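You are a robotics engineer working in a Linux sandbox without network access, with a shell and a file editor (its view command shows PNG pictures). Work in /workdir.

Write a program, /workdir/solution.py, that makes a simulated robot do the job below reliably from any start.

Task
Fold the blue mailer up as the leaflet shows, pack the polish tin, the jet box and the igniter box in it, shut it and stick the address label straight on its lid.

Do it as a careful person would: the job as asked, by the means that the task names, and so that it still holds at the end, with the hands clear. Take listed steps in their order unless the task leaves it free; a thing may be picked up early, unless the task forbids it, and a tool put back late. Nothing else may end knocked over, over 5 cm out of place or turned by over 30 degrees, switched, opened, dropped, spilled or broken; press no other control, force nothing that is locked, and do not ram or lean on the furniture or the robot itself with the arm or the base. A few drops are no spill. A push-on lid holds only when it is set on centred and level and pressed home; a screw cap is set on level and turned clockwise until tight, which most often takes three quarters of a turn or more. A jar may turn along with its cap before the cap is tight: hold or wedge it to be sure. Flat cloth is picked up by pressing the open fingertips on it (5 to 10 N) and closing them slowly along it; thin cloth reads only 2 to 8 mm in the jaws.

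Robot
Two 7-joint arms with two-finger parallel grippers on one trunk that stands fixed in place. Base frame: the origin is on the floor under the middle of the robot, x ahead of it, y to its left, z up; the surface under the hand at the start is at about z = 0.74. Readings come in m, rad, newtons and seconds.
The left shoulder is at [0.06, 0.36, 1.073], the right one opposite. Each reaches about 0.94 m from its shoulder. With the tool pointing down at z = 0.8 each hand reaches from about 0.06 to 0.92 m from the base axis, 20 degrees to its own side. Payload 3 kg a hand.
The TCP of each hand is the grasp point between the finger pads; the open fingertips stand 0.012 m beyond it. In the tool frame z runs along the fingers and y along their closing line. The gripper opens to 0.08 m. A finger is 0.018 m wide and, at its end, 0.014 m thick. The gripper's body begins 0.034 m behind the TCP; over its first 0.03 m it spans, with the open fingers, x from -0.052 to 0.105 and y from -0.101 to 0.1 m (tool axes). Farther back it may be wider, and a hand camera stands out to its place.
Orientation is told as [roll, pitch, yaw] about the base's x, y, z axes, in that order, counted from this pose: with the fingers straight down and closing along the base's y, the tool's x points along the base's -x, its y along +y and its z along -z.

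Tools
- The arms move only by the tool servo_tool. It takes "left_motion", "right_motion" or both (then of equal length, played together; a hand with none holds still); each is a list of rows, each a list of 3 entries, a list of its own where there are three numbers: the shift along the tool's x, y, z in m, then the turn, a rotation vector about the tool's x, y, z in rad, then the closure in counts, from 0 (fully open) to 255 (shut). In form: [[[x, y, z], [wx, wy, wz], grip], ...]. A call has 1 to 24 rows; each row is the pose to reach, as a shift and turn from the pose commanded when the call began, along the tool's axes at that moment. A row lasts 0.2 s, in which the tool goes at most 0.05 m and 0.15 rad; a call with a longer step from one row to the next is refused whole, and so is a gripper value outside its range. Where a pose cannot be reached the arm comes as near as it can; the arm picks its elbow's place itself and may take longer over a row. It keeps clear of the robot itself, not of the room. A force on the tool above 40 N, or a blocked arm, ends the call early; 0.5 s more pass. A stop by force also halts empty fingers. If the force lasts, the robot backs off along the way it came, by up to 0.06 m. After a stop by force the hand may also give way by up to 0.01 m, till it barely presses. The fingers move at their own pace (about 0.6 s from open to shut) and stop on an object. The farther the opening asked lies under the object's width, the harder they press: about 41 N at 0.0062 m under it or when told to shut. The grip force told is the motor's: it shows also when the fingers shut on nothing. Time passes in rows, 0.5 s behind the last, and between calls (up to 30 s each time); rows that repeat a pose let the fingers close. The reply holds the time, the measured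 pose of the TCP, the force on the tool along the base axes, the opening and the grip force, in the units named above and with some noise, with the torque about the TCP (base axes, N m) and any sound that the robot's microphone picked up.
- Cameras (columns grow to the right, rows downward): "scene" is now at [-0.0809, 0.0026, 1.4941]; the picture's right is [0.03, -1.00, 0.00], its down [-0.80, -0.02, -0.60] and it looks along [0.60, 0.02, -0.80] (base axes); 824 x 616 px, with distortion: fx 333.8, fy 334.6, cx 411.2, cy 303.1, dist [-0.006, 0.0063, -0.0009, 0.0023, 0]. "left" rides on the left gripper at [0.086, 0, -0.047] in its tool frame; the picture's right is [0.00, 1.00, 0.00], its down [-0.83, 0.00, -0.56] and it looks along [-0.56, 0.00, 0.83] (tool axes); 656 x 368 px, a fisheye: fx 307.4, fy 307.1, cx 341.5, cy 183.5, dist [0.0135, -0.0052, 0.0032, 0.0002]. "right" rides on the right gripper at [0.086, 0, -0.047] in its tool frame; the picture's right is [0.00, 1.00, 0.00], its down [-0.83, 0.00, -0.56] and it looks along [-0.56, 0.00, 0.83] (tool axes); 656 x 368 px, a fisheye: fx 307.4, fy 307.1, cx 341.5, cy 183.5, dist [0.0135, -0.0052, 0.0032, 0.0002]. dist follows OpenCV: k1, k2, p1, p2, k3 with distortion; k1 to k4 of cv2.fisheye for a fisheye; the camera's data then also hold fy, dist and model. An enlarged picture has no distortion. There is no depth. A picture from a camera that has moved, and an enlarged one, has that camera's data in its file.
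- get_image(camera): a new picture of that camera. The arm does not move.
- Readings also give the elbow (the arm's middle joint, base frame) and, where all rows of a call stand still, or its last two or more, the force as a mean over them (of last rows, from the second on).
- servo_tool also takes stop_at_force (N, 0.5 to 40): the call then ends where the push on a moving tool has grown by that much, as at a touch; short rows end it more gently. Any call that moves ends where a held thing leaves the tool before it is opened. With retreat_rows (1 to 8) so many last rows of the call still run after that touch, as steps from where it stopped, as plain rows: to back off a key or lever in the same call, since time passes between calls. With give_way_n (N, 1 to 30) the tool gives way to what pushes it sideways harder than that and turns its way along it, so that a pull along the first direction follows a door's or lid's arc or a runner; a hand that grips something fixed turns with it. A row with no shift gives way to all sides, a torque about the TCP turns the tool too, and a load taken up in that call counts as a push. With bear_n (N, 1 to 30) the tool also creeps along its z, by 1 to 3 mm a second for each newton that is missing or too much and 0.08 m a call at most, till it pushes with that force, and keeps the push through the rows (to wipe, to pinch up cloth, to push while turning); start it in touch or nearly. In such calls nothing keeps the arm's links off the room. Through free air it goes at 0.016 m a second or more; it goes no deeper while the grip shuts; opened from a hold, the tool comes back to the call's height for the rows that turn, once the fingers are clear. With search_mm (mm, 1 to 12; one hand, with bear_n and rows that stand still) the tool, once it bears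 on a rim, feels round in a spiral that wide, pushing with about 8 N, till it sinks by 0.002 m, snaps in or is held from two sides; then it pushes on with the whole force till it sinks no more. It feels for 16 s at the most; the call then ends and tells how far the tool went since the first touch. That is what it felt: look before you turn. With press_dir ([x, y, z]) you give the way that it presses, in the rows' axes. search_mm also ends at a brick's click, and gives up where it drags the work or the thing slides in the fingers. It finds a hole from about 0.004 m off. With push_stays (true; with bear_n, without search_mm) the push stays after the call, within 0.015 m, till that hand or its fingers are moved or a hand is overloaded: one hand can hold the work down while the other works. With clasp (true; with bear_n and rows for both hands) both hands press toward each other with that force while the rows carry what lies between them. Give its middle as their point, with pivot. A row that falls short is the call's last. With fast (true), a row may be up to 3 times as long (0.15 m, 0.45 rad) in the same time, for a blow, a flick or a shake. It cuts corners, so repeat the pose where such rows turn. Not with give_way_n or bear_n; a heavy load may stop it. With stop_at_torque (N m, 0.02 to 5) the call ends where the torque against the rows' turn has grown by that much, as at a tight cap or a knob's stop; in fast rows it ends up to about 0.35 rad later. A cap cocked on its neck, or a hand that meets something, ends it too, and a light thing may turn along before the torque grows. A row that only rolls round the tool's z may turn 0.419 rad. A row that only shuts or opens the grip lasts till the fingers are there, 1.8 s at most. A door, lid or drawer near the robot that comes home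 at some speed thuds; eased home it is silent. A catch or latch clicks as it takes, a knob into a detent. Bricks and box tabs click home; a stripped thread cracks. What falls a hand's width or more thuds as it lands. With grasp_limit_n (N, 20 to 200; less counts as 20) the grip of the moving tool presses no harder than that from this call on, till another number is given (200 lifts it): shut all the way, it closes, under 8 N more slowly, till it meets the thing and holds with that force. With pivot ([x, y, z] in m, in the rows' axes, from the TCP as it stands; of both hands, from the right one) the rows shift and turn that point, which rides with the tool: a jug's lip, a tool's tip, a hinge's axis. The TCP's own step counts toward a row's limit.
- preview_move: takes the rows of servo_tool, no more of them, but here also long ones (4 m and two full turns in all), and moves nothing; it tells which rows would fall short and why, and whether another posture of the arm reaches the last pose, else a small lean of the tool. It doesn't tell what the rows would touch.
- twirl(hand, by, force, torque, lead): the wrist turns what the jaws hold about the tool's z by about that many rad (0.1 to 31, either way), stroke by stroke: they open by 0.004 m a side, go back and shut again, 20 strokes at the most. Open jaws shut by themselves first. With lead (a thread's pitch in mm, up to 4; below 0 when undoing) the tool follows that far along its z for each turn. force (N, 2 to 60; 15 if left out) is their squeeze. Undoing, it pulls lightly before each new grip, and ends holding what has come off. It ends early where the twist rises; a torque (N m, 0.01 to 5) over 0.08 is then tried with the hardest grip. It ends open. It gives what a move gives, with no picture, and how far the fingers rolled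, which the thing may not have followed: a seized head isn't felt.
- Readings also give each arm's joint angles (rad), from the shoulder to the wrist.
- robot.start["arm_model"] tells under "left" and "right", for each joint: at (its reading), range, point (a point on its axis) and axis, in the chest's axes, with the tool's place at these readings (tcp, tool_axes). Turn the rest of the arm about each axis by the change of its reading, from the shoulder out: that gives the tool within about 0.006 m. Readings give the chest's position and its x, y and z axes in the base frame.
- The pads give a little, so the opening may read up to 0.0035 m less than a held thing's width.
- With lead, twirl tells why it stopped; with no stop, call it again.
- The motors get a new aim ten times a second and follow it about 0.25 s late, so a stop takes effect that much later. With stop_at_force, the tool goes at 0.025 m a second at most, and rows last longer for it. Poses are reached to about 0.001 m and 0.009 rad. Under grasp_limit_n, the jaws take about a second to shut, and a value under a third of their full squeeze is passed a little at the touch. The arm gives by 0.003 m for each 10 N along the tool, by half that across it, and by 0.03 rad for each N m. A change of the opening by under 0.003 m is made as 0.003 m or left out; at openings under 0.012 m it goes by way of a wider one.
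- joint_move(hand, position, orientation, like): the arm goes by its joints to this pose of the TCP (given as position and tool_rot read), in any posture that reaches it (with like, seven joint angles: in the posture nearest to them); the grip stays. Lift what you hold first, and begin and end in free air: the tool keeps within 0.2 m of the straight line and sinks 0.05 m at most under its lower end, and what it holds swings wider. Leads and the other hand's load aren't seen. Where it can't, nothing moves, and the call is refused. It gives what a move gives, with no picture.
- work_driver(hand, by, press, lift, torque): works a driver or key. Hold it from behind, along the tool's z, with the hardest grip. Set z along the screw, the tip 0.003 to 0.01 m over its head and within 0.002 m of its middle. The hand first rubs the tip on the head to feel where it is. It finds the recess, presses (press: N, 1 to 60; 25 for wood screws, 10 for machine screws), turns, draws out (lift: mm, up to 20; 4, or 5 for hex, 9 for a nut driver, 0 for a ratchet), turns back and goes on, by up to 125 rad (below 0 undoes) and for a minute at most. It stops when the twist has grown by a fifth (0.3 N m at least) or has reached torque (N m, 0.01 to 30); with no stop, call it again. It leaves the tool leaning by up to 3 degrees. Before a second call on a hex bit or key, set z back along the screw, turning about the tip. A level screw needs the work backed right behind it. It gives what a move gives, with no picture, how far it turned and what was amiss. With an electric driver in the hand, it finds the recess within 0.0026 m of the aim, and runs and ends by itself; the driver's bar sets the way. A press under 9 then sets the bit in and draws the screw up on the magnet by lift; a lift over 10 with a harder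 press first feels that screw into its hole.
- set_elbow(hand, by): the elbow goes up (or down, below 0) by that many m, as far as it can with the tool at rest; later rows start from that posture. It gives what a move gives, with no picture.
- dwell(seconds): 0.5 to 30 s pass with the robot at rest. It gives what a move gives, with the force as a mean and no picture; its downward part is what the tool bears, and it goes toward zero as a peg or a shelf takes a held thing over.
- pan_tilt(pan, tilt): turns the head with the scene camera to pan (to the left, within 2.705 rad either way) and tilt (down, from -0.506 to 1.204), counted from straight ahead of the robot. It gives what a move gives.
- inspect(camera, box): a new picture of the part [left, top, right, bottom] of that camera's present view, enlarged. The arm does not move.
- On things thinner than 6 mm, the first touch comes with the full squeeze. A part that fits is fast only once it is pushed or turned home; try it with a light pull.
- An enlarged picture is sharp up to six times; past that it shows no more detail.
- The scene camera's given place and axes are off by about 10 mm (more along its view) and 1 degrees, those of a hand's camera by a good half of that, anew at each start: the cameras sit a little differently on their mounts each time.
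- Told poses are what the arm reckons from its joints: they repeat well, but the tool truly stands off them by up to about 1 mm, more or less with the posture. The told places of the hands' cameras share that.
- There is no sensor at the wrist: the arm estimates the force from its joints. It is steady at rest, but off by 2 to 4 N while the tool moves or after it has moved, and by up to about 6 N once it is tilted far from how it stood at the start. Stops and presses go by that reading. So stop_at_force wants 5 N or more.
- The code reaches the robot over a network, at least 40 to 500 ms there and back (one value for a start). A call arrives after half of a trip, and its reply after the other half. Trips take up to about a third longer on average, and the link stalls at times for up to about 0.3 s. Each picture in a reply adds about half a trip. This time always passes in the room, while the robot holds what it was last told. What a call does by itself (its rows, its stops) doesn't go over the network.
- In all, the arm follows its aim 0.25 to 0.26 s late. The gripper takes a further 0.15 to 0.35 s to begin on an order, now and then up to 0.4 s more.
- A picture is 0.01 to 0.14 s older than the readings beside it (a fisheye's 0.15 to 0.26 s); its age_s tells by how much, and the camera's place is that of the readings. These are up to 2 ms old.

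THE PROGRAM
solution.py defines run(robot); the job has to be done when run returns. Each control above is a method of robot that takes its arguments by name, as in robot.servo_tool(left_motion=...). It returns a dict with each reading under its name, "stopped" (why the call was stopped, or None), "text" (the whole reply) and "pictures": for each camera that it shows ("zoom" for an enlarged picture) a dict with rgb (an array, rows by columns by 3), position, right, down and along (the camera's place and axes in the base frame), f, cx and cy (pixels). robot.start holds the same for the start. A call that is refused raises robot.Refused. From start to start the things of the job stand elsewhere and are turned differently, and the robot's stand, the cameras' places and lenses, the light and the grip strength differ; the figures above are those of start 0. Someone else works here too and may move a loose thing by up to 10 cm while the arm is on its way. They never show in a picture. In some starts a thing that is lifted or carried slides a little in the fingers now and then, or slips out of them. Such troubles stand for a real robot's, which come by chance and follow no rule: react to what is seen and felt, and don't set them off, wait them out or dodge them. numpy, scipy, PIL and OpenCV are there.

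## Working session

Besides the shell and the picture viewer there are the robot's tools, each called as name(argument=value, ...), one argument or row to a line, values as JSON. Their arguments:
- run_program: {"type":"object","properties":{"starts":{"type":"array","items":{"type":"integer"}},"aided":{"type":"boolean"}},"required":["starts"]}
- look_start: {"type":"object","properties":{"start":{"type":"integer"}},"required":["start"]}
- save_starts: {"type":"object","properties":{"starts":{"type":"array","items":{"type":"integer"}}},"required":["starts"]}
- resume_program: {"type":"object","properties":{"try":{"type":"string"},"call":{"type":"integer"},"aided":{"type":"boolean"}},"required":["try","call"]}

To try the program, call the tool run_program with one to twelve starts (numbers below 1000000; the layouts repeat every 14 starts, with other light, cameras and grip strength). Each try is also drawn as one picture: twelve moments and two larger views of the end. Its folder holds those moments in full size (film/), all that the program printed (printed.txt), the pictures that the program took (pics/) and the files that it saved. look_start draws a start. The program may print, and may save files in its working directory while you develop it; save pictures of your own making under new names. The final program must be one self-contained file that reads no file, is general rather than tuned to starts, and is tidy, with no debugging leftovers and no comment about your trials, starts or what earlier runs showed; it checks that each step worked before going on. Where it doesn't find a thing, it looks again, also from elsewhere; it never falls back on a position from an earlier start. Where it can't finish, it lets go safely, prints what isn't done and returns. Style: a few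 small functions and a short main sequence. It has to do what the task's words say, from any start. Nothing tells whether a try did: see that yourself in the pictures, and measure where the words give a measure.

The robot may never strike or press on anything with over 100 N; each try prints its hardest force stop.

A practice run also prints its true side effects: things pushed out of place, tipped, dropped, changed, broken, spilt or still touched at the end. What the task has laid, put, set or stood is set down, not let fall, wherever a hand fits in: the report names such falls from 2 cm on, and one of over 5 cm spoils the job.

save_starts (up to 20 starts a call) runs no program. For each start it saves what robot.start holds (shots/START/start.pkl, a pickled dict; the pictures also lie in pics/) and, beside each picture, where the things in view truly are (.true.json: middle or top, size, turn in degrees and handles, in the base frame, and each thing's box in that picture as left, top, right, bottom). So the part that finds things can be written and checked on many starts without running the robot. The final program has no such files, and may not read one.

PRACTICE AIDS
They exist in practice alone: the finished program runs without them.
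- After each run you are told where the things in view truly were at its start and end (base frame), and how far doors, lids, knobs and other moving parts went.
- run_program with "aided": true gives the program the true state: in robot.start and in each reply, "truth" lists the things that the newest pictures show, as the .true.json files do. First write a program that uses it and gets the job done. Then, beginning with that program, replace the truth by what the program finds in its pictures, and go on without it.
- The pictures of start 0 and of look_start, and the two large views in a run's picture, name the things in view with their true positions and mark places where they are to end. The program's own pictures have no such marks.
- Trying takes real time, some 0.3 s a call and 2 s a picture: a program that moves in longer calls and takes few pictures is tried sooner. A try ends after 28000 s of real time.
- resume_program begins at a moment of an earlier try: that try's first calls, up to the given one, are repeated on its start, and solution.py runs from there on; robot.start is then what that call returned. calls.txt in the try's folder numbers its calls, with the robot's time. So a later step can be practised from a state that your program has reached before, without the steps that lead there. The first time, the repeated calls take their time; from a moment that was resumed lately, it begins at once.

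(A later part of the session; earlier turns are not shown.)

```bash
cd /workdir; grep -A14 -E "stage (10|13) " runs/081_start9/printed.txt | cut -c1-170; grep -E "STOP|NOTE|OFF" runs/081_start9/printed.txt | cut -c1-200; ./mont 081_start1 'film/*.png' 2 900 10,11
```

```text
== stage 10 at t 218.9
deep l F[ 0.  -1.7  3.4] e[0.7 0.1 0.1] o31.2 r F[ 0.4 -0.6  6.1] e[ 1.6 -0.2  3.5] o2.7
   [0. 0. 1.] y0 t0 BW=87.2 FW=84.0 LBE=90.7 LFE=89.3 LIW=63.4 LOW=88.6 LWT=88.2 lid=2.8
loaded l F[ 0.6 -1.6 12.6] e[ 1.4 -0.9  5.6] o14.4 r F[ 0.7 -1.1  3.4] e[ 1.2 -0.3  3.5] o2.7
   [0. 0. 1.] y0 t0 BW=87.4 FW=83.1 LBE=89.5 LFE=89.5 LIW=100.7 LOW=89.4 LWT=72.5 lid=2.9
shut l F[ 0.9 -6.9 12.5] e[ 2.2 -3.5  5.5] o8.7 r F[1.3 2.7 3.3] e[0.8 1.3 3.6] o2.7
   (lid at 89.3) [1. 2. 1.] y0 t0 FW=83.3 LBE=89.6 LFE=89.6 LIW=107.6 LOW=89.9 LWT=72.5 lid=3.1
NOTE heard: click, click
loose l F[ 0.6  4.  14.2] e[2.2 1.5 5.7] o12.9 r F[-0.2  1.3  4.6] e[0.7 1.2 3.6] o2.7
   [1. 2. 1.] y0 t0 BW=88.0 FW=85.8 LBE=91.0 LFE=91.0 LIW=93.1 LOW=90.5 LWT=86.2 lid=2.3
seated l F[-1.3  4.3 20.8] e[2.3 1.3 8.4] o12.9 r F[-0.6  1.8  4.3] e[0.6 1.1 3.5] o2.7
   [1. 1. 1.] y0 t0 BW=88.1 FW=86.2 LBE=91.0 LFE=91.0 LIW=90.6 LOW=90.5 LWT=88.7 lid=2.2
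after (lid at 89.3) [0. 0. 2.] y0 t0 LBE=89.5 LFE=89.5 LIW=91.0 LOW=89.5 LWT=88.3 lid=0.6 RBE=93.9 TF=0.6
== stage 11 at t 255.9
after (lid at 89.3) [-1. -1.  1.] y0 t0 FW=87.9 LBE=89.5 LFE=89.5 LIW=91.0 LOW=89.6 LWT=88.3
--
== stage 13 at t 274.0
deep l F[ 2.1 -1.1  8.2] e[1.  0.5 2.8] o2.7 r F[0.9 2.1 1.2] e[-0.4  0.4  1.5] o31.9
   [0. 0. 2.] y0 t0 BW=89.1 FW=88.0 lid=0.9 RBE=89.6 RFE=89.6 RIW=51.5 ROW=89.1 RWT=97.9
loaded l F[ 1.8 -0.4  6.9] e[0.5 0.7 2.8] o2.7 r F[-5.3  0.3 23.3] e[ 0.7  2.  11. ] o16.7
   (lid at 89.8) [1. 0. 1.] y0 t0 FW=88.0 lid=1.6 RBE=89.5 RFE=89.5 RIW=89.5 ROW=89.4 RWT=79.1
shut l F[ 1.1 -3.8  8.5] e[0.6 0.1 2.8] o2.7 r F[ 1.   8.9 18.1] e[1.2 4.3 9.9] o8.7
   (lid at 89.8) [ 1. -1.  1.] y0 t0 FW=87.5 lid=1.3 RBE=89.6 RFE=89.6 RIW=108.6 ROW=89.9 RWT=71.6
NOTE heard: click, click
loose l F[ 1.2 -3.5  8.3] e[0.7 0.  2.8] o2.7 r F[-0.6 -5.2 10.1] e[ 0.3 -2.1  5.3] o12.9
   (lid at 89.8) [ 1. -1.  1.] y0 t0 FW=89.0 lid=1.2 RBE=90.4 RFE=90.1 RIW=90.0 ROW=90.4 RWT=90.1
seated l F[ 1.1 -3.2  8.3] e[0.6 0.1 2.8] o2.7 r F[-3.2 -7.6 17.7] e[ 0.4 -1.8  8.3] o12.9
   (lid at 89.8) [ 1. -1.  1.] y0 t0 FW=89.1 lid=1.2 RBE=90.9 RFE=90.9 RIW=89.4 ROW=90.5 RWT=90.1
after (lid at 90.7) [3. 1. 2.] y0 t0 LWT=88.0 lid=1.1 RBE=89.6 RFE=89.5 RIW=89.5 ROW=89.6 RWT=89.8 TF=-0.9
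== stage 14 at t 309.9
after [ -3. -84.   2.] y4 t0 BW=90.0 LBE=89.5 LFE=89.5 LIW=91.3 LOW=89.6 LWT=88.0 lid=0.9 TF=-0.8
NOTE heard: click, click
NOTE heard: click, click
runs/081_start1 2 (1800, 562)
```

```bash
cd /workdir && ls && wc -l dev/*.py && cat dev/core.py dev/dbg.py
```

```text
__pycache__
a.png
all.png
b.png
dev
geo0.py
mk
mont
pics
pr
rect.py
runs
shots
solution.py
start0
   32 dev/aid.py
   55 dev/chk.py
   68 dev/core.py
   45 dev/dbg.py
   72 dev/dry.py
   26 dev/e1.py
   15 dev/e2.py
   23 dev/e3.py
   18 dev/e4.py
   22 dev/e5.py
   15 dev/e6.py
   19 dev/e7.py
  164 dev/fold.py
  154 dev/fold_prebend.py
   73 dev/geo.py
   27 dev/ik.py
   32 dev/label.py
   78 dev/lib.py
   20 dev/m.py
   29 dev/pack.py
   40 dev/shut.py
    9 dev/t.py
   13 dev/top.py
 1049 total
import re, numpy as np, cv2
from scipy.spatial.transform import Rotation as Rot
LEFT, RIGHT = 1, -1
NAME = {LEFT: 'left', RIGHT: 'right'}
DOWN = np.diag([-1., 1., -1.])
def sind(a): return np.sin(np.radians(a))
def cosd(a): return np.cos(np.radians(a))
def turn(axis, degrees): return Rot.from_euler(axis, degrees, degrees=True).as_matrix()
def aim(yaw=0, lean=0, roll=0):
    """Tool axes: yaw 0 has the camera toward the robot; lean raises the camera; roll tips the closing line."""
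    return turn('z', yaw) @ turn('y', lean) @ turn('x', roll) @ DOWN
class Halt(Exception): pass
class Frame:
    def __init__(s, origin, yaw): s.origin, s.yaw, s.axes = np.array(origin, float), yaw, turn('z', yaw)
    def out(s, p): return s.origin + np.asarray(p, float) @ s.axes.T
    def into(s, p): return (np.asarray(p, float) - s.origin) @ s.axes
    def tilted(s, v, degrees):
        N = Frame(s.origin, s.yaw); N.axes = s.axes @ turn('x', degrees); N.origin = s.out((0, v, 0)) - N.axes @ [0, v, 0]; return N
    def carry(s, N, pose): return N.out(s.into(pose[0])), N.axes @ s.axes.T @ pose[1]
    def pose(s, p, R, point=(0, 0, 12)): return s.out(np.asarray(p, float) - R @ np.asarray(point, float)), s.axes @ R
class Rig:
    def __init__(s, robot):
        s.robot, s.last, s.clicks = robot, robot.start, 0
        s.goal = {h: s.measured(h) for h in NAME}
        s.gap = {h: s.read(h, 'opening') * 1000 for h in NAME}
        s.gap = {h: 80 if g > 77 else 0 if g < 6 else g for h, g in s.gap.items()}
    def read(s, h, what): return np.array(s.last[f'{NAME[h]}_{what}'])
    def measured(s, h): return s.read(h, 'position') * 1000, Rot.from_euler('xyz', s.read(h, 'tool_rot')).as_matrix() @ DOWN
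    def rows(s, h, poses):
        p0, R0 = s.goal[h]
        return [[(R0.T @ (p - p0) / 1000).tolist(), Rot.from_matrix(R0.T @ R).as_rotvec().tolist(), float(255 * (1 - gap / 80))] for p, R, gap in poses]
    def play(s, paths, step=40, gap=None, **options):
        dense = {h: [] for h in paths}
        if gap is not None: s.gap.update({h: gap for h in paths})
        for i in range(len(next(iter(paths.values())))):
            legs = {h: (path[i - 1] if i else s.goal[h], path[i]) for h, path in paths.items()}
            spin = {h: Rot.from_matrix(a[1].T @ b[1]).as_rotvec() for h, (a, b) in legs.items()}
            n = int(np.ceil(max(max(np.linalg.norm(b[0] - a[0]) / step, np.linalg.norm(spin[h]) / .14, .01) for h, (a, b) in legs.items()) - 1e-3))
            for h, (a, b) in legs.items():
                if len(b) > 2: s.gap[h] = b[2]
                dense[h] += [(a[0] + (b[0] - a[0]) * k / n, a[1] @ Rot.from_rotvec(spin[h] * k / n).as_matrix(), s.gap[h]) for k in range(1, n + 1)]
        i = 0
        while i < len(next(iter(dense.values()))):
            s.last = s.robot.servo_tool(**{NAME[h] + '_motion': s.rows(h, dense[h][i:i + 24]) for h in paths}, **options)
            more = [m for m in s.last['text'].split('head pan')[-1].split('\n')[1:] if 'stops so far' not in m]
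            if more and not s.last['stopped']: print('NOTE', ' | '.join(more)[:300])
            why = s.last['stopped']; s.clicks += s.last['text'].count('click')
            if why:
                s.goal = {h: s.measured(h) for h in NAME}
                if 'as was asked' in why: return False
                print('STOPPED', why[:400], *[(NAME[h], s.goal[h][0].round(), s.read(h, 'force')) for h in paths])
                if 'left the tool' not in why: raise Halt
                i += max(int(re.search(r'row (\d+)', why)[1]) - 1, 1); continue
            for h in paths:
                s.goal[h] = dense[h][i:i + 24][-1][:2]
                e = np.linalg.norm(s.measured(h)[0] - s.goal[h][0]); a = Rot.from_matrix(s.measured(h)[1].T @ s.goal[h][1]).magnitude()
                if 'bear_n' in options: s.goal[h] = s.measured(h)
                elif e > 17 or a > .07: print('OFF', NAME[h], round(e, 1), round(a, 3)); raise Halt
            i += 24
        return True
    def move(s, h, *poses, **options): return s.play({h: poses}, **options)
    def shift(s, h, d, **options): return s.move(h, (s.goal[h][0] + d, s.goal[h][1]), **options)
    def jaws(s, h, gap, **options): return s.move(h, s.goal[h], gap=gap, **options)
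    def bear(s, h, force, way, rises=(0,) * 8, **options):
        p, R = s.goal[h]
        return s.move(h, *[(p + [0, 0, z], R) for z in rises], bear_n=force, press_dir=(R.T @ way).tolist(), **options)
    def let_off(s, h, d):
        s.shift(h, d); s.goal[h] = s.measured(h)
def project(pic, P):
    d = np.array(P, float) / 1000 - pic['position']
    x, y, z = d @ pic['right'], d @ pic['down'], d @ pic['along']
    if pic.get('model') == 'fisheye':
        r = np.hypot(x, y) + 1e-12; t = np.arctan2(r, z); k = pic['dist']
        t = t * (1 + k[0] * t**2 + k[1] * t**4 + k[2] * t**6 + k[3] * t**8); a, b = x / r * t, y / r * t
    else:
        a, b = x / z, y / z
        if pic.get('model') == 'radial':
            k = pic['dist']; q = a * a + b * b; g = 1 + k[0] * q + k[1] * q * q + k[4] * q**3
            a, b = a * g + 2 * k[2] * a * b + k[3] * (q + 2 * a * a), b * g + k[2] * (q + 2 * b * b) + 2 * k[3] * a * b
    return np.stack([pic['f'] * a + pic['cx'], pic.get('fy', pic['f']) * b + pic['cy']], -1)
_sc = {}
def truth_frame(tr):
    m = [t for t in tr if t['name'] == 'blue mailer'][0]
    return Frame([m['centre'][0] * 1000, m['centre'][1] * 1000, 740], m['yaw'] + 90)
def report(tag, r):
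    out = []
    for t in r.get('truth') or []:
        if 'moves' in t and abs(t['now']) > .7: out.append('%s=%.0f' % (''.join(w[0] for w in t['name'].split()[2:]).upper() if len(t['name'].split()) > 3 else 'lid', t['now']))
        elif t['name'] == 'blue mailer': out.insert(0, '%s y%.0f t%.0f' % (t['centre'], t['yaw'] + 90, t['tilt']))
    print(tag, ' '.join(out))
def peek(g, M, tag, at=(0, 0, 30), half=230):
    if 'p' not in _sc: _sc['p'] = g.robot.start.get('pictures', {}).get('scene') or g.robot.get_image(camera='scene')['pictures']['scene']
    pic = _sc['p']; P = M.out(at); c = project(pic, P); w = half * pic['f'] / np.linalg.norm(P - np.array(pic['position']) * 1000)
    r = g.robot.inspect(camera='scene', box=[int(c[0] - w), int(c[1] - .75 * w), int(c[0] + w), int(c[1] + .75 * w)]); report(tag, r); return r
def show(g, M, tag, *hands, mean=False):
    if mean: g.last = g.robot.dwell(seconds=.5)
    print(tag, *['%s F%s e%s o%.1f' % (NAME[h][0], np.round(g.read(h, 'force') @ M.axes, 1), np.round((g.measured(h)[0] - g.goal[h][0]) @ M.axes, 1), g.read(h, 'opening') * 1000) for h in hands or NAME])
def angles(g, M, tag, spots=((0, 0, 30), (180, 60, 40))):
    if 'p' not in _sc: _sc['p'] = g.robot.start.get('pictures', {}).get('scene') or g.robot.get_image(camera='scene')['pictures']['scene']
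    T = {}
    for at in spots:
        c = project(_sc['p'], M.out(at)); r = g.robot.inspect(camera='scene', box=[int(c[0] - 48), int(c[1] - 36), int(c[0] + 48), int(c[1] + 36)])
        T.update({t['name']: t for t in r['truth']})
    short = lambda n: ''.join(w[0] for w in n.split()[2:]).upper() if len(n.split()) > 3 else 'lid'
    m = T.get('blue mailer')
    for n in ('lid', 'left lid wing', 'right lid wing', 'tuck flap'):
        if m and 'blue mailer ' + n in T and 'blue mailer back wall' not in T:
            c = truth_frame([m]).into(np.array(T['blue mailer ' + n]['centre']) * 1000); tag += ' (%s at %.1f)' % (n, np.degrees(np.arctan2(c[2] - 1.5, c[0] - 61.5))); break
    print(tag, '%s y%.0f t%.0f' % (M.into(np.array(m['centre']) * 1000).round(), m['yaw'] + 90 - M.yaw, m['tilt']) if m else '', *['%s=%.1f' % (short(n), t['now']) for n, t in sorted(T.items()) if 'moves' in t and abs(t['now']) > .5])
    return T
_expect = {}
def expect(**a): _expect.update(a)
def relocate(N): _expect['frame'] = N
```

```bash
cd /workdir && cat dev/fold.py dev/pack.py
```

```text
def lowest(R, gap=0):
    """The point of the fingertips that meets a level surface first, in tool axes."""
    dip = np.round(R[2, :2], 2)
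    return np.array([-9 * np.sign(dip[0]), -(gap / 2 + 14) * np.sign(dip[1]), 12])
def home(g, h):
    g.move(h, (np.array([450., h * 300, 1040]), aim(-h * 20)))
def rise(g, h, z=1010):
    p, R = g.goal[h]
    if p[2] < z: g.move(h, (np.array([p[0], p[1], z]), R))
def hold(g, M, h, u, v, R, force=18, gap=80, over=90):
    tip = lowest(R, gap)
    g.move(h, M.pose((u, v, over), R, tip), M.pose((u, v, 12), R, tip), gap=gap)
    g.move(h, M.pose((u, v, 3), R, tip), step=3)
    g.bear(h, force, [0, 0, -1], push_stays=True); show(g, M, 'hold', h)
def tip_at(g, M, h, point): return M.into(g.measured(h)[0] + g.measured(h)[1] @ point)
def swing(hinge, out, radius, angle): return np.array([*(np.array(hinge) + np.array(out) * radius * cosd(angle)), radius * sind(angle)])
def trace(g, M, h, path, hinge, out, point, split=99, spots=[(110, -70, 60)]):
    for i in range(0, len(path), split):
        g.move(h, *path[i:i + split]); t = tip_at(g, M, h, point); x = (t[:2] - hinge) @ out; a = np.degrees(np.arctan2(t[2], x)); F = g.read(h, 'force') @ M.axes; f = F[:2] @ out
        tag = '  at %.0f r %.1f N %.1f P %.1f Fv %.1f' % (a, np.hypot(x, t[2]), f * cosd(a) + F[2] * sind(a), f * sind(a) - F[2] * cosd(a), F[:2] @ [-out[1], out[0]])
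        angles(g, M, tag, spots) if split < 99 else print(tag)
def lift_edge(g, M, h, hinge, out, length, R, point, squeeze, top, pace=3):
    """Push a fingertip against the edge of a flat panel and swing the panel up by friction."""
    outside = swing(hinge, out, length + 7, 0)
    g.move(h, M.pose(outside + [0, 0, 10], R, point)); g.move(h, M.pose(outside + [0, 0, 4], R, point))
    fix = outside + [0, 0, 4] - tip_at(g, M, h, point)
    at = lambda p: M.pose(p + fix, R, point)
    g.move(h, at(outside + [0, 0, 1.3]))
    g.move(h, at(swing(hinge, out, length - 1.6 * squeeze, 0) + [0, 0, 1.3]), step=1); show(g, M, 'in', h)
    found = (tip_at(g, M, h, point)[:2] - hinge) @ out - length; print('edge found at', found)
    hinge = hinge + found * np.array(out)
    g.move(h, at(swing(hinge, out, length - squeeze, 0) + [0, 0, -3]), step=1.5); show(g, M, 'down', h)
    angles, a = [], 0
    while a < top: angles.append(a); a += np.degrees(min(pace + a / 2, 3 * pace) / length)
    trace(g, M, h, [at(swing(hinge, out, length - squeeze, a) + [0, 0, min(a, 10) * .15]) for a in angles + [top]], hinge, out, point)
def look(g, M, tag, spots=((-70, 0, 20), (110, 0, 60))):
    T = angles(g, M, tag, spots)
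    return truth_frame(T.values()) if 'blue mailer' in T else M
def raise_front(g, M, A):
    B, v = -A, A * 30
    R, pt = aim(-90 * A), np.array([0, A * 14, 12])
    g.move(A, M.pose((-133, v, 120), R, pt), M.pose((-133, v, 12), R, pt), gap=0)
    hold(g, M, B, 55, B * 80, aim(-90 * B, -22), force=20); expect(FW=None)
    lift_edge(g, M, A, np.array([-61.5, v]), (-1, 0), 62.5, R, pt, 4.2, 72)
    g.move(A, M.pose((-125, v, 60), R, pt), step=10); expect(FW=35)
def pinch_front(g, M, h, v, rest=34):
    """Take the leaning front wall between half open jaws, set it upright and grip it."""
    R, edge = aim(-90 * h), swing((-61.5, v), (-1, 0), 62.5, rest)
    start = edge + [8, 0, -12]; expect(FW=None)
    g.move(h, M.pose(start + [0, 0, 45], R), M.pose(start + [0, 0, 45], R), gap=40)
    g.move(h, M.pose(start, R), M.pose(start + [11, 0, 0], R), M.pose((-76, v, 38), aim(-90 * h, -10)), M.pose((-61.5, v, 42), aim(-90 * h, -20)), step=8)
    g.jaws(h, 0); show(g, M, 'pinched')
def crease_back(g, M, A):
    B, v = -A, A * 66
    pinch_front(g, M, A, v)
    g.let_off(B, [0, 0, 20]); g.move(B, M.pose((60, B * 150, 140), aim(-90 * B, -22)), M.pose((110, B * 150, 140), aim(-180 * B, -24)), gap=0)
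    hold(g, M, B, 85, B * 66, aim(-180 * B, -24), force=18, gap=0, over=60)
    R = aim(-90 * A, -20); point = R.T @ [0, 0, -40.5] + [0, 0, 12]
    def base_at(a): return M.pose(swing((61.5, v), (-1, 0), 123, a) + [0, 0, 1.5], turn('y', a / 5) @ R, point)
    g.move(A, *[base_at(k) for k in [*range(4, 85, 5), *range(76, 34, -8)]])
    g.let_off(B, M.axes @ [10, 0, 28]); g.move(B, M.pose((130, B * 270, 130), aim(-180 * B)))
    g.move(A, *[base_at(k) for k in range(30, -1, -6)]); expect(BW=30)
    M = slide(g, M, A, Frame([490, M.origin[1] + 30 * (M.origin[1] < -100), M.origin[2]], M.yaw))
    g.move(A, M.pose((-66, v, 40), R), gap=40); g.move(A, M.pose((-95, v, 32), aim(-90 * A)), M.pose((-100, v, 100), aim(-90 * A)), step=15); expect(FW=48)
    return M
def slide(g, M, h, N):
    p, R = g.goal[h]; relocate(N)
    g.move(h, (N.out(M.into(p)), N.axes @ M.axes.T @ R), step=15)
    return N
def hold_flap(g, M, h, u, v, gap=0, lean=0):
    g.move(h, M.pose((u, v + h * 20, 140), aim(-90 * h)), gap=gap)
    hold(g, M, h, u, v, aim(-90 * h, lean), force=23, gap=gap, over=70)
def push_lid(g, M, h, rest, top):
    """Swing the lid up by the tip of its tuck flap, which ends between the open jaws."""
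    v = h * 48; expect(BW=None)
    def at(a, d=(0, 0, 0)):
        depth = np.interp(a, [rest, rest + 25, 90], [26, 12, 22]); R = turn('y', np.interp(a, [95, 140], [2, 15])) @ aim(-90 * h, np.interp(a, [95, 140], [-18, 0]))
        return M.pose(swing((61.5, v), (1, 0), 238, a) + swing((0, 0), (1, 0), -depth, max(a, 90)) + d, R, (0, h * 40, 12))
    g.move(h, M.pose((100, h * 130, 270), aim(-90 * h)), at(rest, (22, 0, 60)), at(rest, (22, 0, 0)), at(rest, (6, 0, -4)), gap=80)
    g.move(h, *[at(a) for a in [*range(rest, rest + 16, 2), *range(rest + 16, top, 5), top]]); show(g, M, 'lid')
    return at
def overfold_back(g, M, rest=30, top=140):
    hold_flap(g, M, LEFT, 5, 197, 80); at = push_lid(g, M, RIGHT, rest, top); look(g, M, '  ', [(30, 60, 40)])
    g.move(RIGHT, *[at(a) for a in range(top - 8, 60, -8)], at(64, (22, 0, 0)), at(64, (22, 0, 50))); expect(BW=62)
    g.move(RIGHT, M.pose((60, -220, 260), aim(70)))
def sweep(hinge, start, sense, reach, angle, R, finger, half):
    """Where a fingertip stands that holds an upright flap at this angle."""
    along = turn('z', sense * angle) @ [*start, 0]; push = sense * np.cross([0, 0, 1], along)
    return np.array(hinge) + reach * along - push * (1.5 + np.abs(push @ R[:, :2]) @ half), R, finger
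def back_ear(g, M, h):
    side = NAME[h][0].upper(); expect(**{side + 'BE': None})
    def at(a, d=(0, 0, 0)):
        gap = np.interp(a, [40, 90], [80, 46]); R = aim(-h * np.interp(a, [0, 80], [70, 0]), np.interp(a, [0, 120], [-18, -10]), -h * np.interp(a, [60, 120], [0, 10]))
        p, R, f = sweep((np.interp(a, [0, 40, 90, 150], [76, 68, 74, 82]), h * 95, 26), (0, h), h, np.interp(a, [0, 90, 140], [48, 44, 38]), a, R, (0, h * (gap / 2 + 7), 12), (9, 7))
        return (*M.pose(p + d, R, f), gap)
    g.move(h, at(-8, (24, h * 45, 90)), at(-8, (24, h * 35, 30)), at(-8, (24, h * 30, -2)), at(-8, (24, 0, -2)))
    g.move(h, *[at(a) for a in range(-8, 171, 12)], at(170, (10, 0, 0)), step=12); look(g, M, '  ', [(50, h * 40, 40)])
    g.move(h, at(150, (0, 0, 5)), at(130, (-3, 0, 15)), at(130, (-15, 0, 70)), step=15); expect(**{side + 'BE': 88, 'BW': 42})
    g.move(h, M.pose((-20, h * 170, 140), aim(0)))
def overfold_front(g, M, h):
    R, hinge, point = aim(0, 6, -h * 4), np.array([-61.5, h * 60]), (-9, -h * 14, 12); expect(FW=None)
    def at(a, d=(0, 0, 0)): return M.pose((swing(hinge, (-1, 0), 62.5, a) - [1.5, 0, 7] if a <= 90 else swing(hinge, (-1, 0), 56, a - 2) + [0, 0, 1.5]) + d, R, point)
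    g.move(h, M.pose((-90, h * 110, 130), R, point), M.pose((-117, h * 60, 70), R, point), M.pose((-117, h * 60, 34), R, point), gap=0)
    g.move(h, *[at(a) for a in range(54, 139, 6)], step=12)
    g.move(h, at(138, (3, 0, -20)), step=2); show(g, M, 'over'); look(g, M, '  ', [(-30, -h * 30, 20)])
    g.move(h, *[at(a) for a in range(138, 70, -9)], M.pose((-85, h * 80, 110), R, point), step=12); expect(FW=83); look(g, M, 'rest', [(-60, -h * 30, 30)])
def front_ear(g, M, h):
    """Start the ear with the near finger, sweep it in with the far one, then squeeze it against the front wall."""
    side = NAME[h][0].upper(); expect(**{side + 'FE': None, 'FW': 86})
    def at(a, finger, d=(0, 0, 0)):
        R = aim(-h * 90, np.interp(a, [90, 130], [-20, -12]))
        p, R, f = sweep((-63.5, h * 95, np.interp(a, [60, 110], [12, 26])), (0, h), -h, np.interp(a, [0, 90, 140], [46, 44, 40]), a, R, (0, finger * h * 32, 12), (9, 7))
        return (*M.pose(p + d, R, f), 50)
    def squeeze(gap, u=-64, z=26): return (*M.pose((u + gap / 2, h * 60, z), aim(-h * 90, -12)), gap)
    g.move(h, at(-10, -1, (-10, h * 20, 110)), at(-10, -1, (-12, h * 5, 50)), at(-10, -1, (-12, 0, 0)))
    g.move(h, *[at(a, -1) for a in range(-10, 41, 10)], step=12); show(g, M, 'front ear', h); look(g, M, '  ', [(-60, h * 20, 40)])
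    g.move(h, *[at(a, -1) for a in range(50, 81, 10)], at(60, -1, (0, h * 36, 0)), at(25, 1, (0, h * 20, 0)), step=15); look(g, M, '  ', [(-60, h * 20, 40)])
    g.move(h, *[at(a, 1) for a in range(30, 141, 10)], step=12); show(g, M, 'front ear', h); look(g, M, '  ', [(-60, h * 20, 40)])
    g.move(h, *[squeeze(gap) for gap in (36, 30, 24, 18, 13, 13, 13)], step=6); show(g, M, 'front ear', h); look(g, M, '  ', [(-60, h * 20, 40)])
    g.move(h, *[squeeze(gap) for gap in (20, 28, 36, 44, 52, 60, 70, 80, 80)], squeeze(80, -77, 30), squeeze(80, -80, 90), step=15); expect(**{side + 'FE': 88, 'FW': 83})
def leave(g, h): g.let_off(h, [0, 0, 20]); g.shift(h, [0, 0, 110])
def take_flap(g, M, h, rest):
    """Set the lid upright by its tuck flap, grip that and press the mailer on the table with it."""
    push_lid(g, M, h, rest, 86); R = aim(-90 * h, -25)
    at = lambda gap: (*M.pose((61.5 - max(gap / 2 - 4, 0), h * 48, 207), R), gap)
    g.move(h, at(80), at(60), at(40), at(24), at(12), at(12), at(0), step=6); g.jaws(h, 0); expect(BW=90)
    g.shift(h, [0, 0, -3.5]); show(g, M, 'flap')
def side_wall(g, M, h, tilt=13, u=-25):
    side = NAME[h][0].upper(); held = g.goal[-h]; expect(**{side + 'OW': None})
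    def tilted(a): return M.tilted(-h * 98, h * a)
    def rising(a, N=M): return N.pose(swing((u, h * 98.3), (0, h), np.interp(a, [0, 45, 90], [131.7, 133, 131]), a) + [0, 0, 1.5], aim(0, 0, -h * np.interp(a, [0, 90], [30, 15])), (0, -h * 14, 0))
    def folding(a):
        R = aim(0, 0, -h * np.interp(a, [90, 150, 200, 240], [15, 8, 8, 0])); push = np.array([0, -h * sind(a), cosd(a)])
        p = swing((u, h * (98.3 if a <= 180 else 91.5)), (0, h), np.interp(a, [90, 180, 181, 270], [54, 48, 41, 38]), a) + [0, 0, 64.6] - push * (1.5 + np.abs(push @ R[:, :2]) @ (9, 7))
        gap = max(97 - h * p[1], 0)
        return (*M.pose(p, R, (0, -h * (gap / 2 + 7), 12)), gap)
    def straddle(gap, z=27): return (*M.pose((u, h * (100.5 - gap / 2), z), aim(0)), gap)
    see = lambda tag: (show(g, M, tag), look(g, M, '  ', [(-20, h * 20, 40)]))
    g.move(-h, *[M.carry(tilted(a), held) for a in range(0, tilt + 1)][1::4], M.carry(tilted(tilt), held))
    N = tilted(tilt); p, R = rising(-7, N)
    g.move(h, (p + M.axes @ [0, h * 30, 110], R), (p + M.axes @ [0, h * 22, 0], R), (p, R), gap=0)
    g.move(h, *[rising(a, N) for a in range(-4, 25, 4)], step=8)
    steps = np.linspace(0, 1, 6)[1:]
    g.play({h: [rising(24 + 26 * k, tilted(tilt * (1 - k))) for k in steps], -h: [M.carry(tilted(tilt * (1 - k)), held) for k in steps]})
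    g.move(h, *[rising(a) for a in range(55, 91, 5)], step=10)
    g.move(h, *[folding(a) for a in range(100, 241, 10)], straddle(30), step=10); see('deep')
    for z in (16.5, 18.5, 15):
        g.move(h, *[straddle(gap, 26) for gap in (22, 18, 14, 14, 14)], straddle(14, 23), step=10); g.clicks = 0
        g.move(h, straddle(14, z), step=1.5); see('loaded')
        g.move(h, *[straddle(0, z)] * 5); see('shut')
        g.move(h, straddle(0, 14.5), *[straddle(13, 14.5)] * 4, step=1.5); see('loose')
        g.move(h, straddle(13, 11.5), step=1); see('seated')
        if g.clicks or 'DRY' in globals(): break
    g.move(h, straddle(13, 22), *[straddle(40, 24)] * 2, straddle(40, 100), M.pose((u - 20, h * 200, 150), aim(0)), step=20); expect(**{side + 'OW': 90, side + 'WT': 90, side + 'IW': 90, 'FW': 90})
def drop_flap(g, M, h, v=48):
    R = aim(-90 * h, -25)
    g.move(h, M.pose((61.5, h * v, 208), R), step=3); g.jaws(h, 50); g.move(h, M.pose((61.5, h * (v + 27), 270), R), M.pose((20, h * 260, 270), aim(-60 * h)))
def grip_flap(g, M, h, v=48):
    R = aim(-90 * h, -25)
    g.move(h, M.pose((20, h * 200, 270), aim(-60 * h)), M.pose((60, h * (v + 27), 270), R), M.pose((60, h * v, 207), R), gap=50)
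    g.jaws(h, 0); g.shift(h, [0, 0, -3.5]); show(g, M, 'flap')
def carry_box(g, M, h, N):
    p, R = g.goal[h]; q, Q = M.carry(N, g.goal[h]); up = np.array([0, 0, 11]); relocate(N)
    g.move(h, (p + up, R), (q + up, Q), (q + up / 2, Q), step=15); g.move(h, (q, Q), step=2)
ITEMS = {'polish tin': (54, 54, 41, 12), 'jet box': (56, 40, -48, -12), 'igniter box': (85, 32, -7, 0)}
WORLD = Frame((0, 0, 0), 0)
def items_seen(g):
    T = {t['name']: t for t in g.robot.get_image(camera='left')['truth']}
    return {n: (np.array(T[n]['centre']) * 1000, T[n]['yaw']) for n in ITEMS if n in T}
def outline(name, centre, yaw):
    a, b = np.array(ITEMS[name][:2]) / 2; t = np.arange(0, 360, 10); ring = np.column_stack([cosd(t), sind(t)])
    if a != b: ring /= np.abs(ring).max(1)[:, None]
    return centre[:2] + (ring * [a, b]) @ turn('z', yaw)[:2, :2].T
def grip_yaw(name, seen):
    centre, yaw = seen[name]; length, width = ITEMS[name][:2]
    others = np.vstack([outline(n, *s) for n, s in seen.items() if n != name] + [[[0, 0]]])
    def cost(a):
        q = np.abs((others - centre[:2]) @ turn('z', a)[:2, :2]) - [9, width / 2 + 22]
        return max(8 - q.max(1).min(), 0) * 20 + abs(a + 30)
    return min(np.arange(-120, 60, 10) if length == width else [(yaw + 135) % 180 - 135], key=cost)
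def pack(g, M, name):
    h, (length, width, v, roll) = LEFT, ITEMS[name]
    g.move(h, M.pose((-40, 260, 200), aim(0)), gap=min(width + 18, 80))
    seen = items_seen(g); c = seen[name][0]; d = c[:2] - [60, 360]; R = Rot.from_rotvec(np.array([-d[1], d[0], 0]) / np.hypot(*d) * np.clip((345 - np.hypot(*d)) / 4, 0, 14), degrees=True).as_matrix() @ aim(grip_yaw(name, seen)); print(name, c, seen[name][1], grip_yaw(name, seen))
    expect(**{n: None for n in ITEMS})
    g.move(h, WORLD.pose(c + [0, 0, 110], R), WORLD.pose(c + [0, 0, 20], R)); g.move(h, WORLD.pose(c + [0, 0, -1.5], R), step=10)
    g.jaws(h, 0); show(g, M, 'gripped', h)
    low = 16 if roll else 21.5; Q = aim(0, 0, roll)
    g.move(h, WORLD.pose((*c[:2], 775), R), WORLD.pose((*c[:2], 825), R), M.pose((-5, 200, 88), aim(0)), M.pose((0, v, 88), aim(0)), M.pose((0, v, 76), Q), M.pose((0, v, low + 10), Q), step=30)
    g.move(h, M.pose((0, v, low), Q), step=3); show(g, M, 'low', h)
    g.jaws(h, width + 7); show(g, M, 'open', h)
    g.move(h, M.pose((0, v, 50), Q), M.pose((0, v, 90), aim(0)), M.pose((-20, v + 60, 170), aim(0)), step=25)
    for n, (c, yaw) in items_seen(g).items(): print('  ', n, M.into(c).round(), yaw - M.yaw)
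```

```bash
cd /workdir && cat dev/shut.py dev/label.py dev/m.py
```

```text
def behind(push, R): return push * (1.5 + np.abs(push @ R[:, :2]) @ (9, 7))
def wing_grip(M, h, gap, out=0): return (*M.pose((63 - gap / 2, h * (63 + out), 146), aim(-90 * h, -72)), gap)
def fold_wing(g, M, h):
    R, side = aim(-90 * h, -72), NAME[h][0].upper(); expect(**{side + 'LW': None})
    def at(a, d=(0, 0, 0)):
        p = np.array([61.5, h * 87, 146]) + np.interp(a, [0, 90, 140], [42, 40, 36]) * np.array([-sind(a), h * cosd(a), 0])
        return (*M.pose(p - behind(np.array([-cosd(a), -h * sind(a), 0]), R) + d, R, (0, -h * 32, 12)), 50)
    g.move(h, M.pose((70, h * 250, 210), aim(-90 * h, -30)), at(-12, (0, h * 50, 15)), at(-12), gap=50)
    g.move(h, *[at(a) for a in range(-6, 91, 8)], step=10); show(g, M, 'wing'); look(g, M, '  ', [(50, h * 60, 130)])
    g.move(h, *[at(a) for a in range(98, 141, 8)], step=10); show(g, M, 'wing'); look(g, M, '  ', [(50, h * 60, 130)])
    g.move(h, *[(*M.pose((np.interp(gap, [20, 50], [53, 60]) if gap > 20 else 63 - gap / 2, h * 63, 146), R), gap) for gap in (44, 38, 32, 26, 20, 14, 14, 8, 8, 8)], step=6); show(g, M, 'wing'); look(g, M, '  ', [(50, h * 60, 130)])
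    g.move(h, *[wing_grip(M, h, 3)[:2] + (0,)] * 4); show(g, M, 'wing'); look(g, M, '  ', [(50, h * 60, 130)])
def free_wing(g, M, h, N=None):
    lift = (lambda pose: pose) if N is None else (lambda pose: (*M.carry(N, pose), pose[2]))
    at = lambda gap, out=0: lift((*M.pose((66 - gap / 2 if gap < 14 else 69 - gap / 2, h * (63 + out), 146), aim(-90 * h, -72)), gap))
    g.move(h, *[at(gap) for gap in (12, 12, 20, 28, 36, 44, 50, 50)], at(50, 45), step=8); g.shift(h, M.axes @ [0, h * 45, 70]); g.move(h, M.pose((40, h * 260, 230), aim(-80 * h, -30))); expect(**{NAME[h][0].upper() + 'LW': 90})
def lid_frame(M, a):
    N = Frame(M.origin, M.yaw); N.axes = M.axes @ turn('y', -a); N.origin = M.out((61.5, 0, 64.5)) - N.axes @ [61.5, 0, 64.5]; return N
def tip_lid(g, M, h, top=30):
    held = g.goal[h]; expect(lid=None)
    g.move(h, *[M.carry(lid_frame(M, a), held) for a in range(5, top + 1, 5)], step=10); expect(lid=top); show(g, M, 'tipped')
def apex(a): return np.array([61.5 - 119.6 * sind(a), 0, 64.5 + 119.6 * cosd(a)])
def straddle_lid(M, h, a, flap):
    near, far, card = np.tan(np.radians(180 - a - flap)), np.tan(np.radians(a)), 1.5 / cosd(a) + 1.5
    gap = min(40 * (near + far) + card, 78); depth = (gap - card) / (near + far)
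    return (*M.pose(apex(a) + [gap / 2 - 1.5 - depth * near, h * 10, -depth], aim(-90 * h, -5)), gap)
def fold_tuck(g, M, h, lid=30):
    R = aim(-90 * h, -5); expect(TF=None)
    def at(a, d=(0, 0, 0)):
        p = apex(lid) + [0, h * 10, 0] + 45 * np.array([-sind(a), 0, cosd(a)])
        return (*M.pose(p - behind(np.array([-cosd(a), 0, -sind(a)]), R) + d, R, (0, -h * 37, 12)), 60)
    g.move(h, at(lid - 10, (10, 0, 50)), at(lid - 10), gap=60)
    g.move(h, *[at(a) for a in range(lid, lid + 101, 10)], straddle_lid(M, h, lid, 110), step=10); show(g, M, 'tuck')
def shut_lid(g, M, h):
    expect(lid=None)
    for part in ((35, 40, 45, 50, 54, 58), (61, 64, 67), (70, 73, 76), (80, 84, 87)):
        g.move(h, *[straddle_lid(M, h, a, np.interp(a, [64, 72, 87], [110, 101, 88])) for a in part], step=4); show(g, M, 'shut', h); look(g, M, '  ', [(-30, 0, 70)])
def press_home(g, M, h):
    expect(lid=90, TF=90)
    g.shift(h, [0, 0, -9], step=1.5); show(g, M, 'home', h); g.shift(h, [0, 0, 50], step=10)
def pinch_axes(slope=50): return turn('y', slope - 90) @ aim(-90, 62)
def label_seen(g):
    t = [t for t in g.robot.get_image(camera='scene')['truth'] if t['name'] == 'address label'][0]
    return Frame(np.array(t['centre']) * 1000, t['yaw'] + 90)
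def spy(g, L, tag, at=(0, 0, 0)):
    r = peek(g, L, tag, at, 110)
    print('   ', [(t['centre'], t['size'], t['yaw'] + 90, t['tilt'], t['foot_top_z']) for t in r['truth'] if 'label' in t['name']]); g.robot.get_image(camera='right')
def take_label(g, L):
    h, R = RIGHT, pinch_axes(); expect(**{'address label': None})
    at = lambda u, z, gap, v=-16: (*L.pose((u, v, z), R, (0, -gap / 2, 2)), gap)
    g.move(h, WORLD.pose((520, -330, 950), aim(0, 0, 50)), at(-90, 70, 30), at(-70, 15, 30), gap=30); g.move(h, at(-52, -4, 30), step=8)
    g.move(h, at(-45, 0, 30), at(-43, 10, 30), at(-38, 22, 30), step=4); spy(g, L, 'raised')
    g.move(h, *[at(-38, 22, gap) for gap in (24, 18, 12, 6, 0, 0, 0, 0)]); show(g, L, 'pinched', h); spy(g, L, 'pinched')
    g.move(h, at(-28, 45, 0), at(-22, 70, 0), at(-22, 110, 0), step=8); show(g, L, 'off', h); spy(g, L, 'off', (0, 0, 60))
def lay_label(g, M):
    h, R = RIGHT, pinch_axes(); L = Frame(M.out((0, -20, 66)), M.yaw)
    at = lambda u, z, gap=0, v=-16: (*L.pose((u, v, z), R, (0, -gap / 2, 2)), gap)
    g.move(h, at(-4, 110)); g.move(h, at(-4, 80), step=10); spy(g, L, 'over', (0, 0, 30))
    g.move(h, at(-4, 74), at(-14, 63), step=3); spy(g, L, 'touch', (0, 0, 30))
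    g.move(h, at(-24, 50), at(-32, 35), step=3); show(g, L, 'laid', h); spy(g, L, 'laid', (0, 0, 30))
    Q = aim(-90, -25); tip = lowest(Q)
    g.move(LEFT, L.pose((34, 90, 90), Q, tip), L.pose((34, 12, 30), Q, tip), gap=0); g.move(LEFT, L.pose((34, 12, 4), Q, tip), step=8); g.move(LEFT, L.pose((34, 12, -2), Q, tip), step=1.5); show(g, L, 'pressed'); spy(g, L, 'pressed', (0, 0, 30))
    g.move(h, at(-36, 26), step=3); g.move(h, *[at(-36, 26, gap) for gap in (6, 12, 18, 24, 24, 24)]); show(g, L, 'open'); spy(g, L, 'open', (0, 0, 30))
    g.move(h, at(-46, 24, 24), step=3); show(g, L, 'back'); spy(g, L, 'back', (0, 0, 30))
    g.move(h, at(-62, 24, 24), step=3); show(g, L, 'back'); spy(g, L, 'back', (0, 0, 30))
def smooth_label(g, M):
    h, R = LEFT, aim(0); L = Frame(M.out((0, -20, 66)), M.yaw)
    g.shift(RIGHT, M.axes @ [-25, -60, 70]); g.shift(RIGHT, M.axes @ [30, -130, 40]); g.let_off(h, [0, 0, 30])
    g.move(h, L.pose((40, 0, 25), R), gap=30)
    for u in range(40, -41, -16):
        g.move(h, L.pose((u, 0, 6), R), L.pose((u, 0, 1), R)); g.move(h, L.pose((u, 0, -5), R), step=2); show(g, M, 'dab', h); g.move(h, L.pose((u, 0, 6), R))
    g.move(h, L.pose((0, 200, 120), R)); spy(g, L, 'done')
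FROM, TO = 0, 99
def run(robot):
    g = Rig(robot); M = truth_frame(robot.start.get('truth') or robot.get_image(camera='scene')['truth']); A = LEFT if M.origin[1] < -30 else RIGHT
    T = {t['name']: t.get('centre') for t in g.robot.get_image(camera='scene')['truth']}; place = Frame((500, max(T['address label'][1] * 1000 + 310, min(0, *[T[n][1] * 1000 - 250 for n in ITEMS if n in T])), 740), 4)
    stages = [lambda: (home(g, RIGHT), home(g, LEFT)), lambda: raise_front(g, M, A), lambda: crease_back(g, M, A), lambda: overfold_back(g, M), 
        lambda: back_ear(g, M, RIGHT), lambda: (leave(g, LEFT), hold_flap(g, M, RIGHT, -14, -170, 70, -8), back_ear(g, M, LEFT)), 
        lambda: overfold_front(g, M, LEFT), lambda: front_ear(g, M, LEFT), lambda: (leave(g, RIGHT), hold_flap(g, M, LEFT, 5, 197, 80), front_ear(g, M, RIGHT)),
        lambda: (take_flap(g, M, RIGHT, 42), leave(g, LEFT)), lambda: side_wall(g, M, LEFT), lambda: drop_flap(g, M, RIGHT),
        lambda: (grip_flap(g, M, LEFT), carry_box(g, M, LEFT, Frame(M.out((0, 80, 0)), M.yaw))), lambda: side_wall(g, M, RIGHT), lambda: (g.move(RIGHT, (np.array([450., -330, 1000]), aim(20))), carry_box(g, M, LEFT, place)), lambda: drop_flap(g, M, LEFT),
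        *[lambda n=n: pack(g, M, n) for n in ITEMS],
        lambda: (g.move(LEFT, M.pose((30, 260, 230), aim(-45))), grip_flap(g, M, RIGHT)), lambda: fold_wing(g, M, LEFT), lambda: (free_wing(g, M, LEFT), drop_flap(g, M, RIGHT)),
        lambda: (g.move(LEFT, M.pose((30, 230, 260), aim(-80, -30))), grip_flap(g, M, LEFT)), lambda: fold_wing(g, M, RIGHT), lambda: (drop_flap(g, M, LEFT), tip_lid(g, M, RIGHT)), lambda: fold_tuck(g, M, LEFT), 
        lambda: free_wing(g, M, RIGHT, lid_frame(M, 30)), lambda: shut_lid(g, M, LEFT), lambda: press_home(g, M, LEFT),
        lambda: (g.move(LEFT, M.pose((0, 250, 220), aim(-45))), take_label(g, label_seen(g))), lambda: lay_label(g, M), lambda: smooth_label(g, M)]
    for i, stage in enumerate(stages[:99 if 'DRY' in globals() else TO + 1]):
        if i >= FROM or 'DRY' in globals(): 
            print('== stage', i, 'at t', g.last['t'])
            try: stage()
            except Halt: look(g, M, 'halted'); return
            M = look(g, M, 'after')
```

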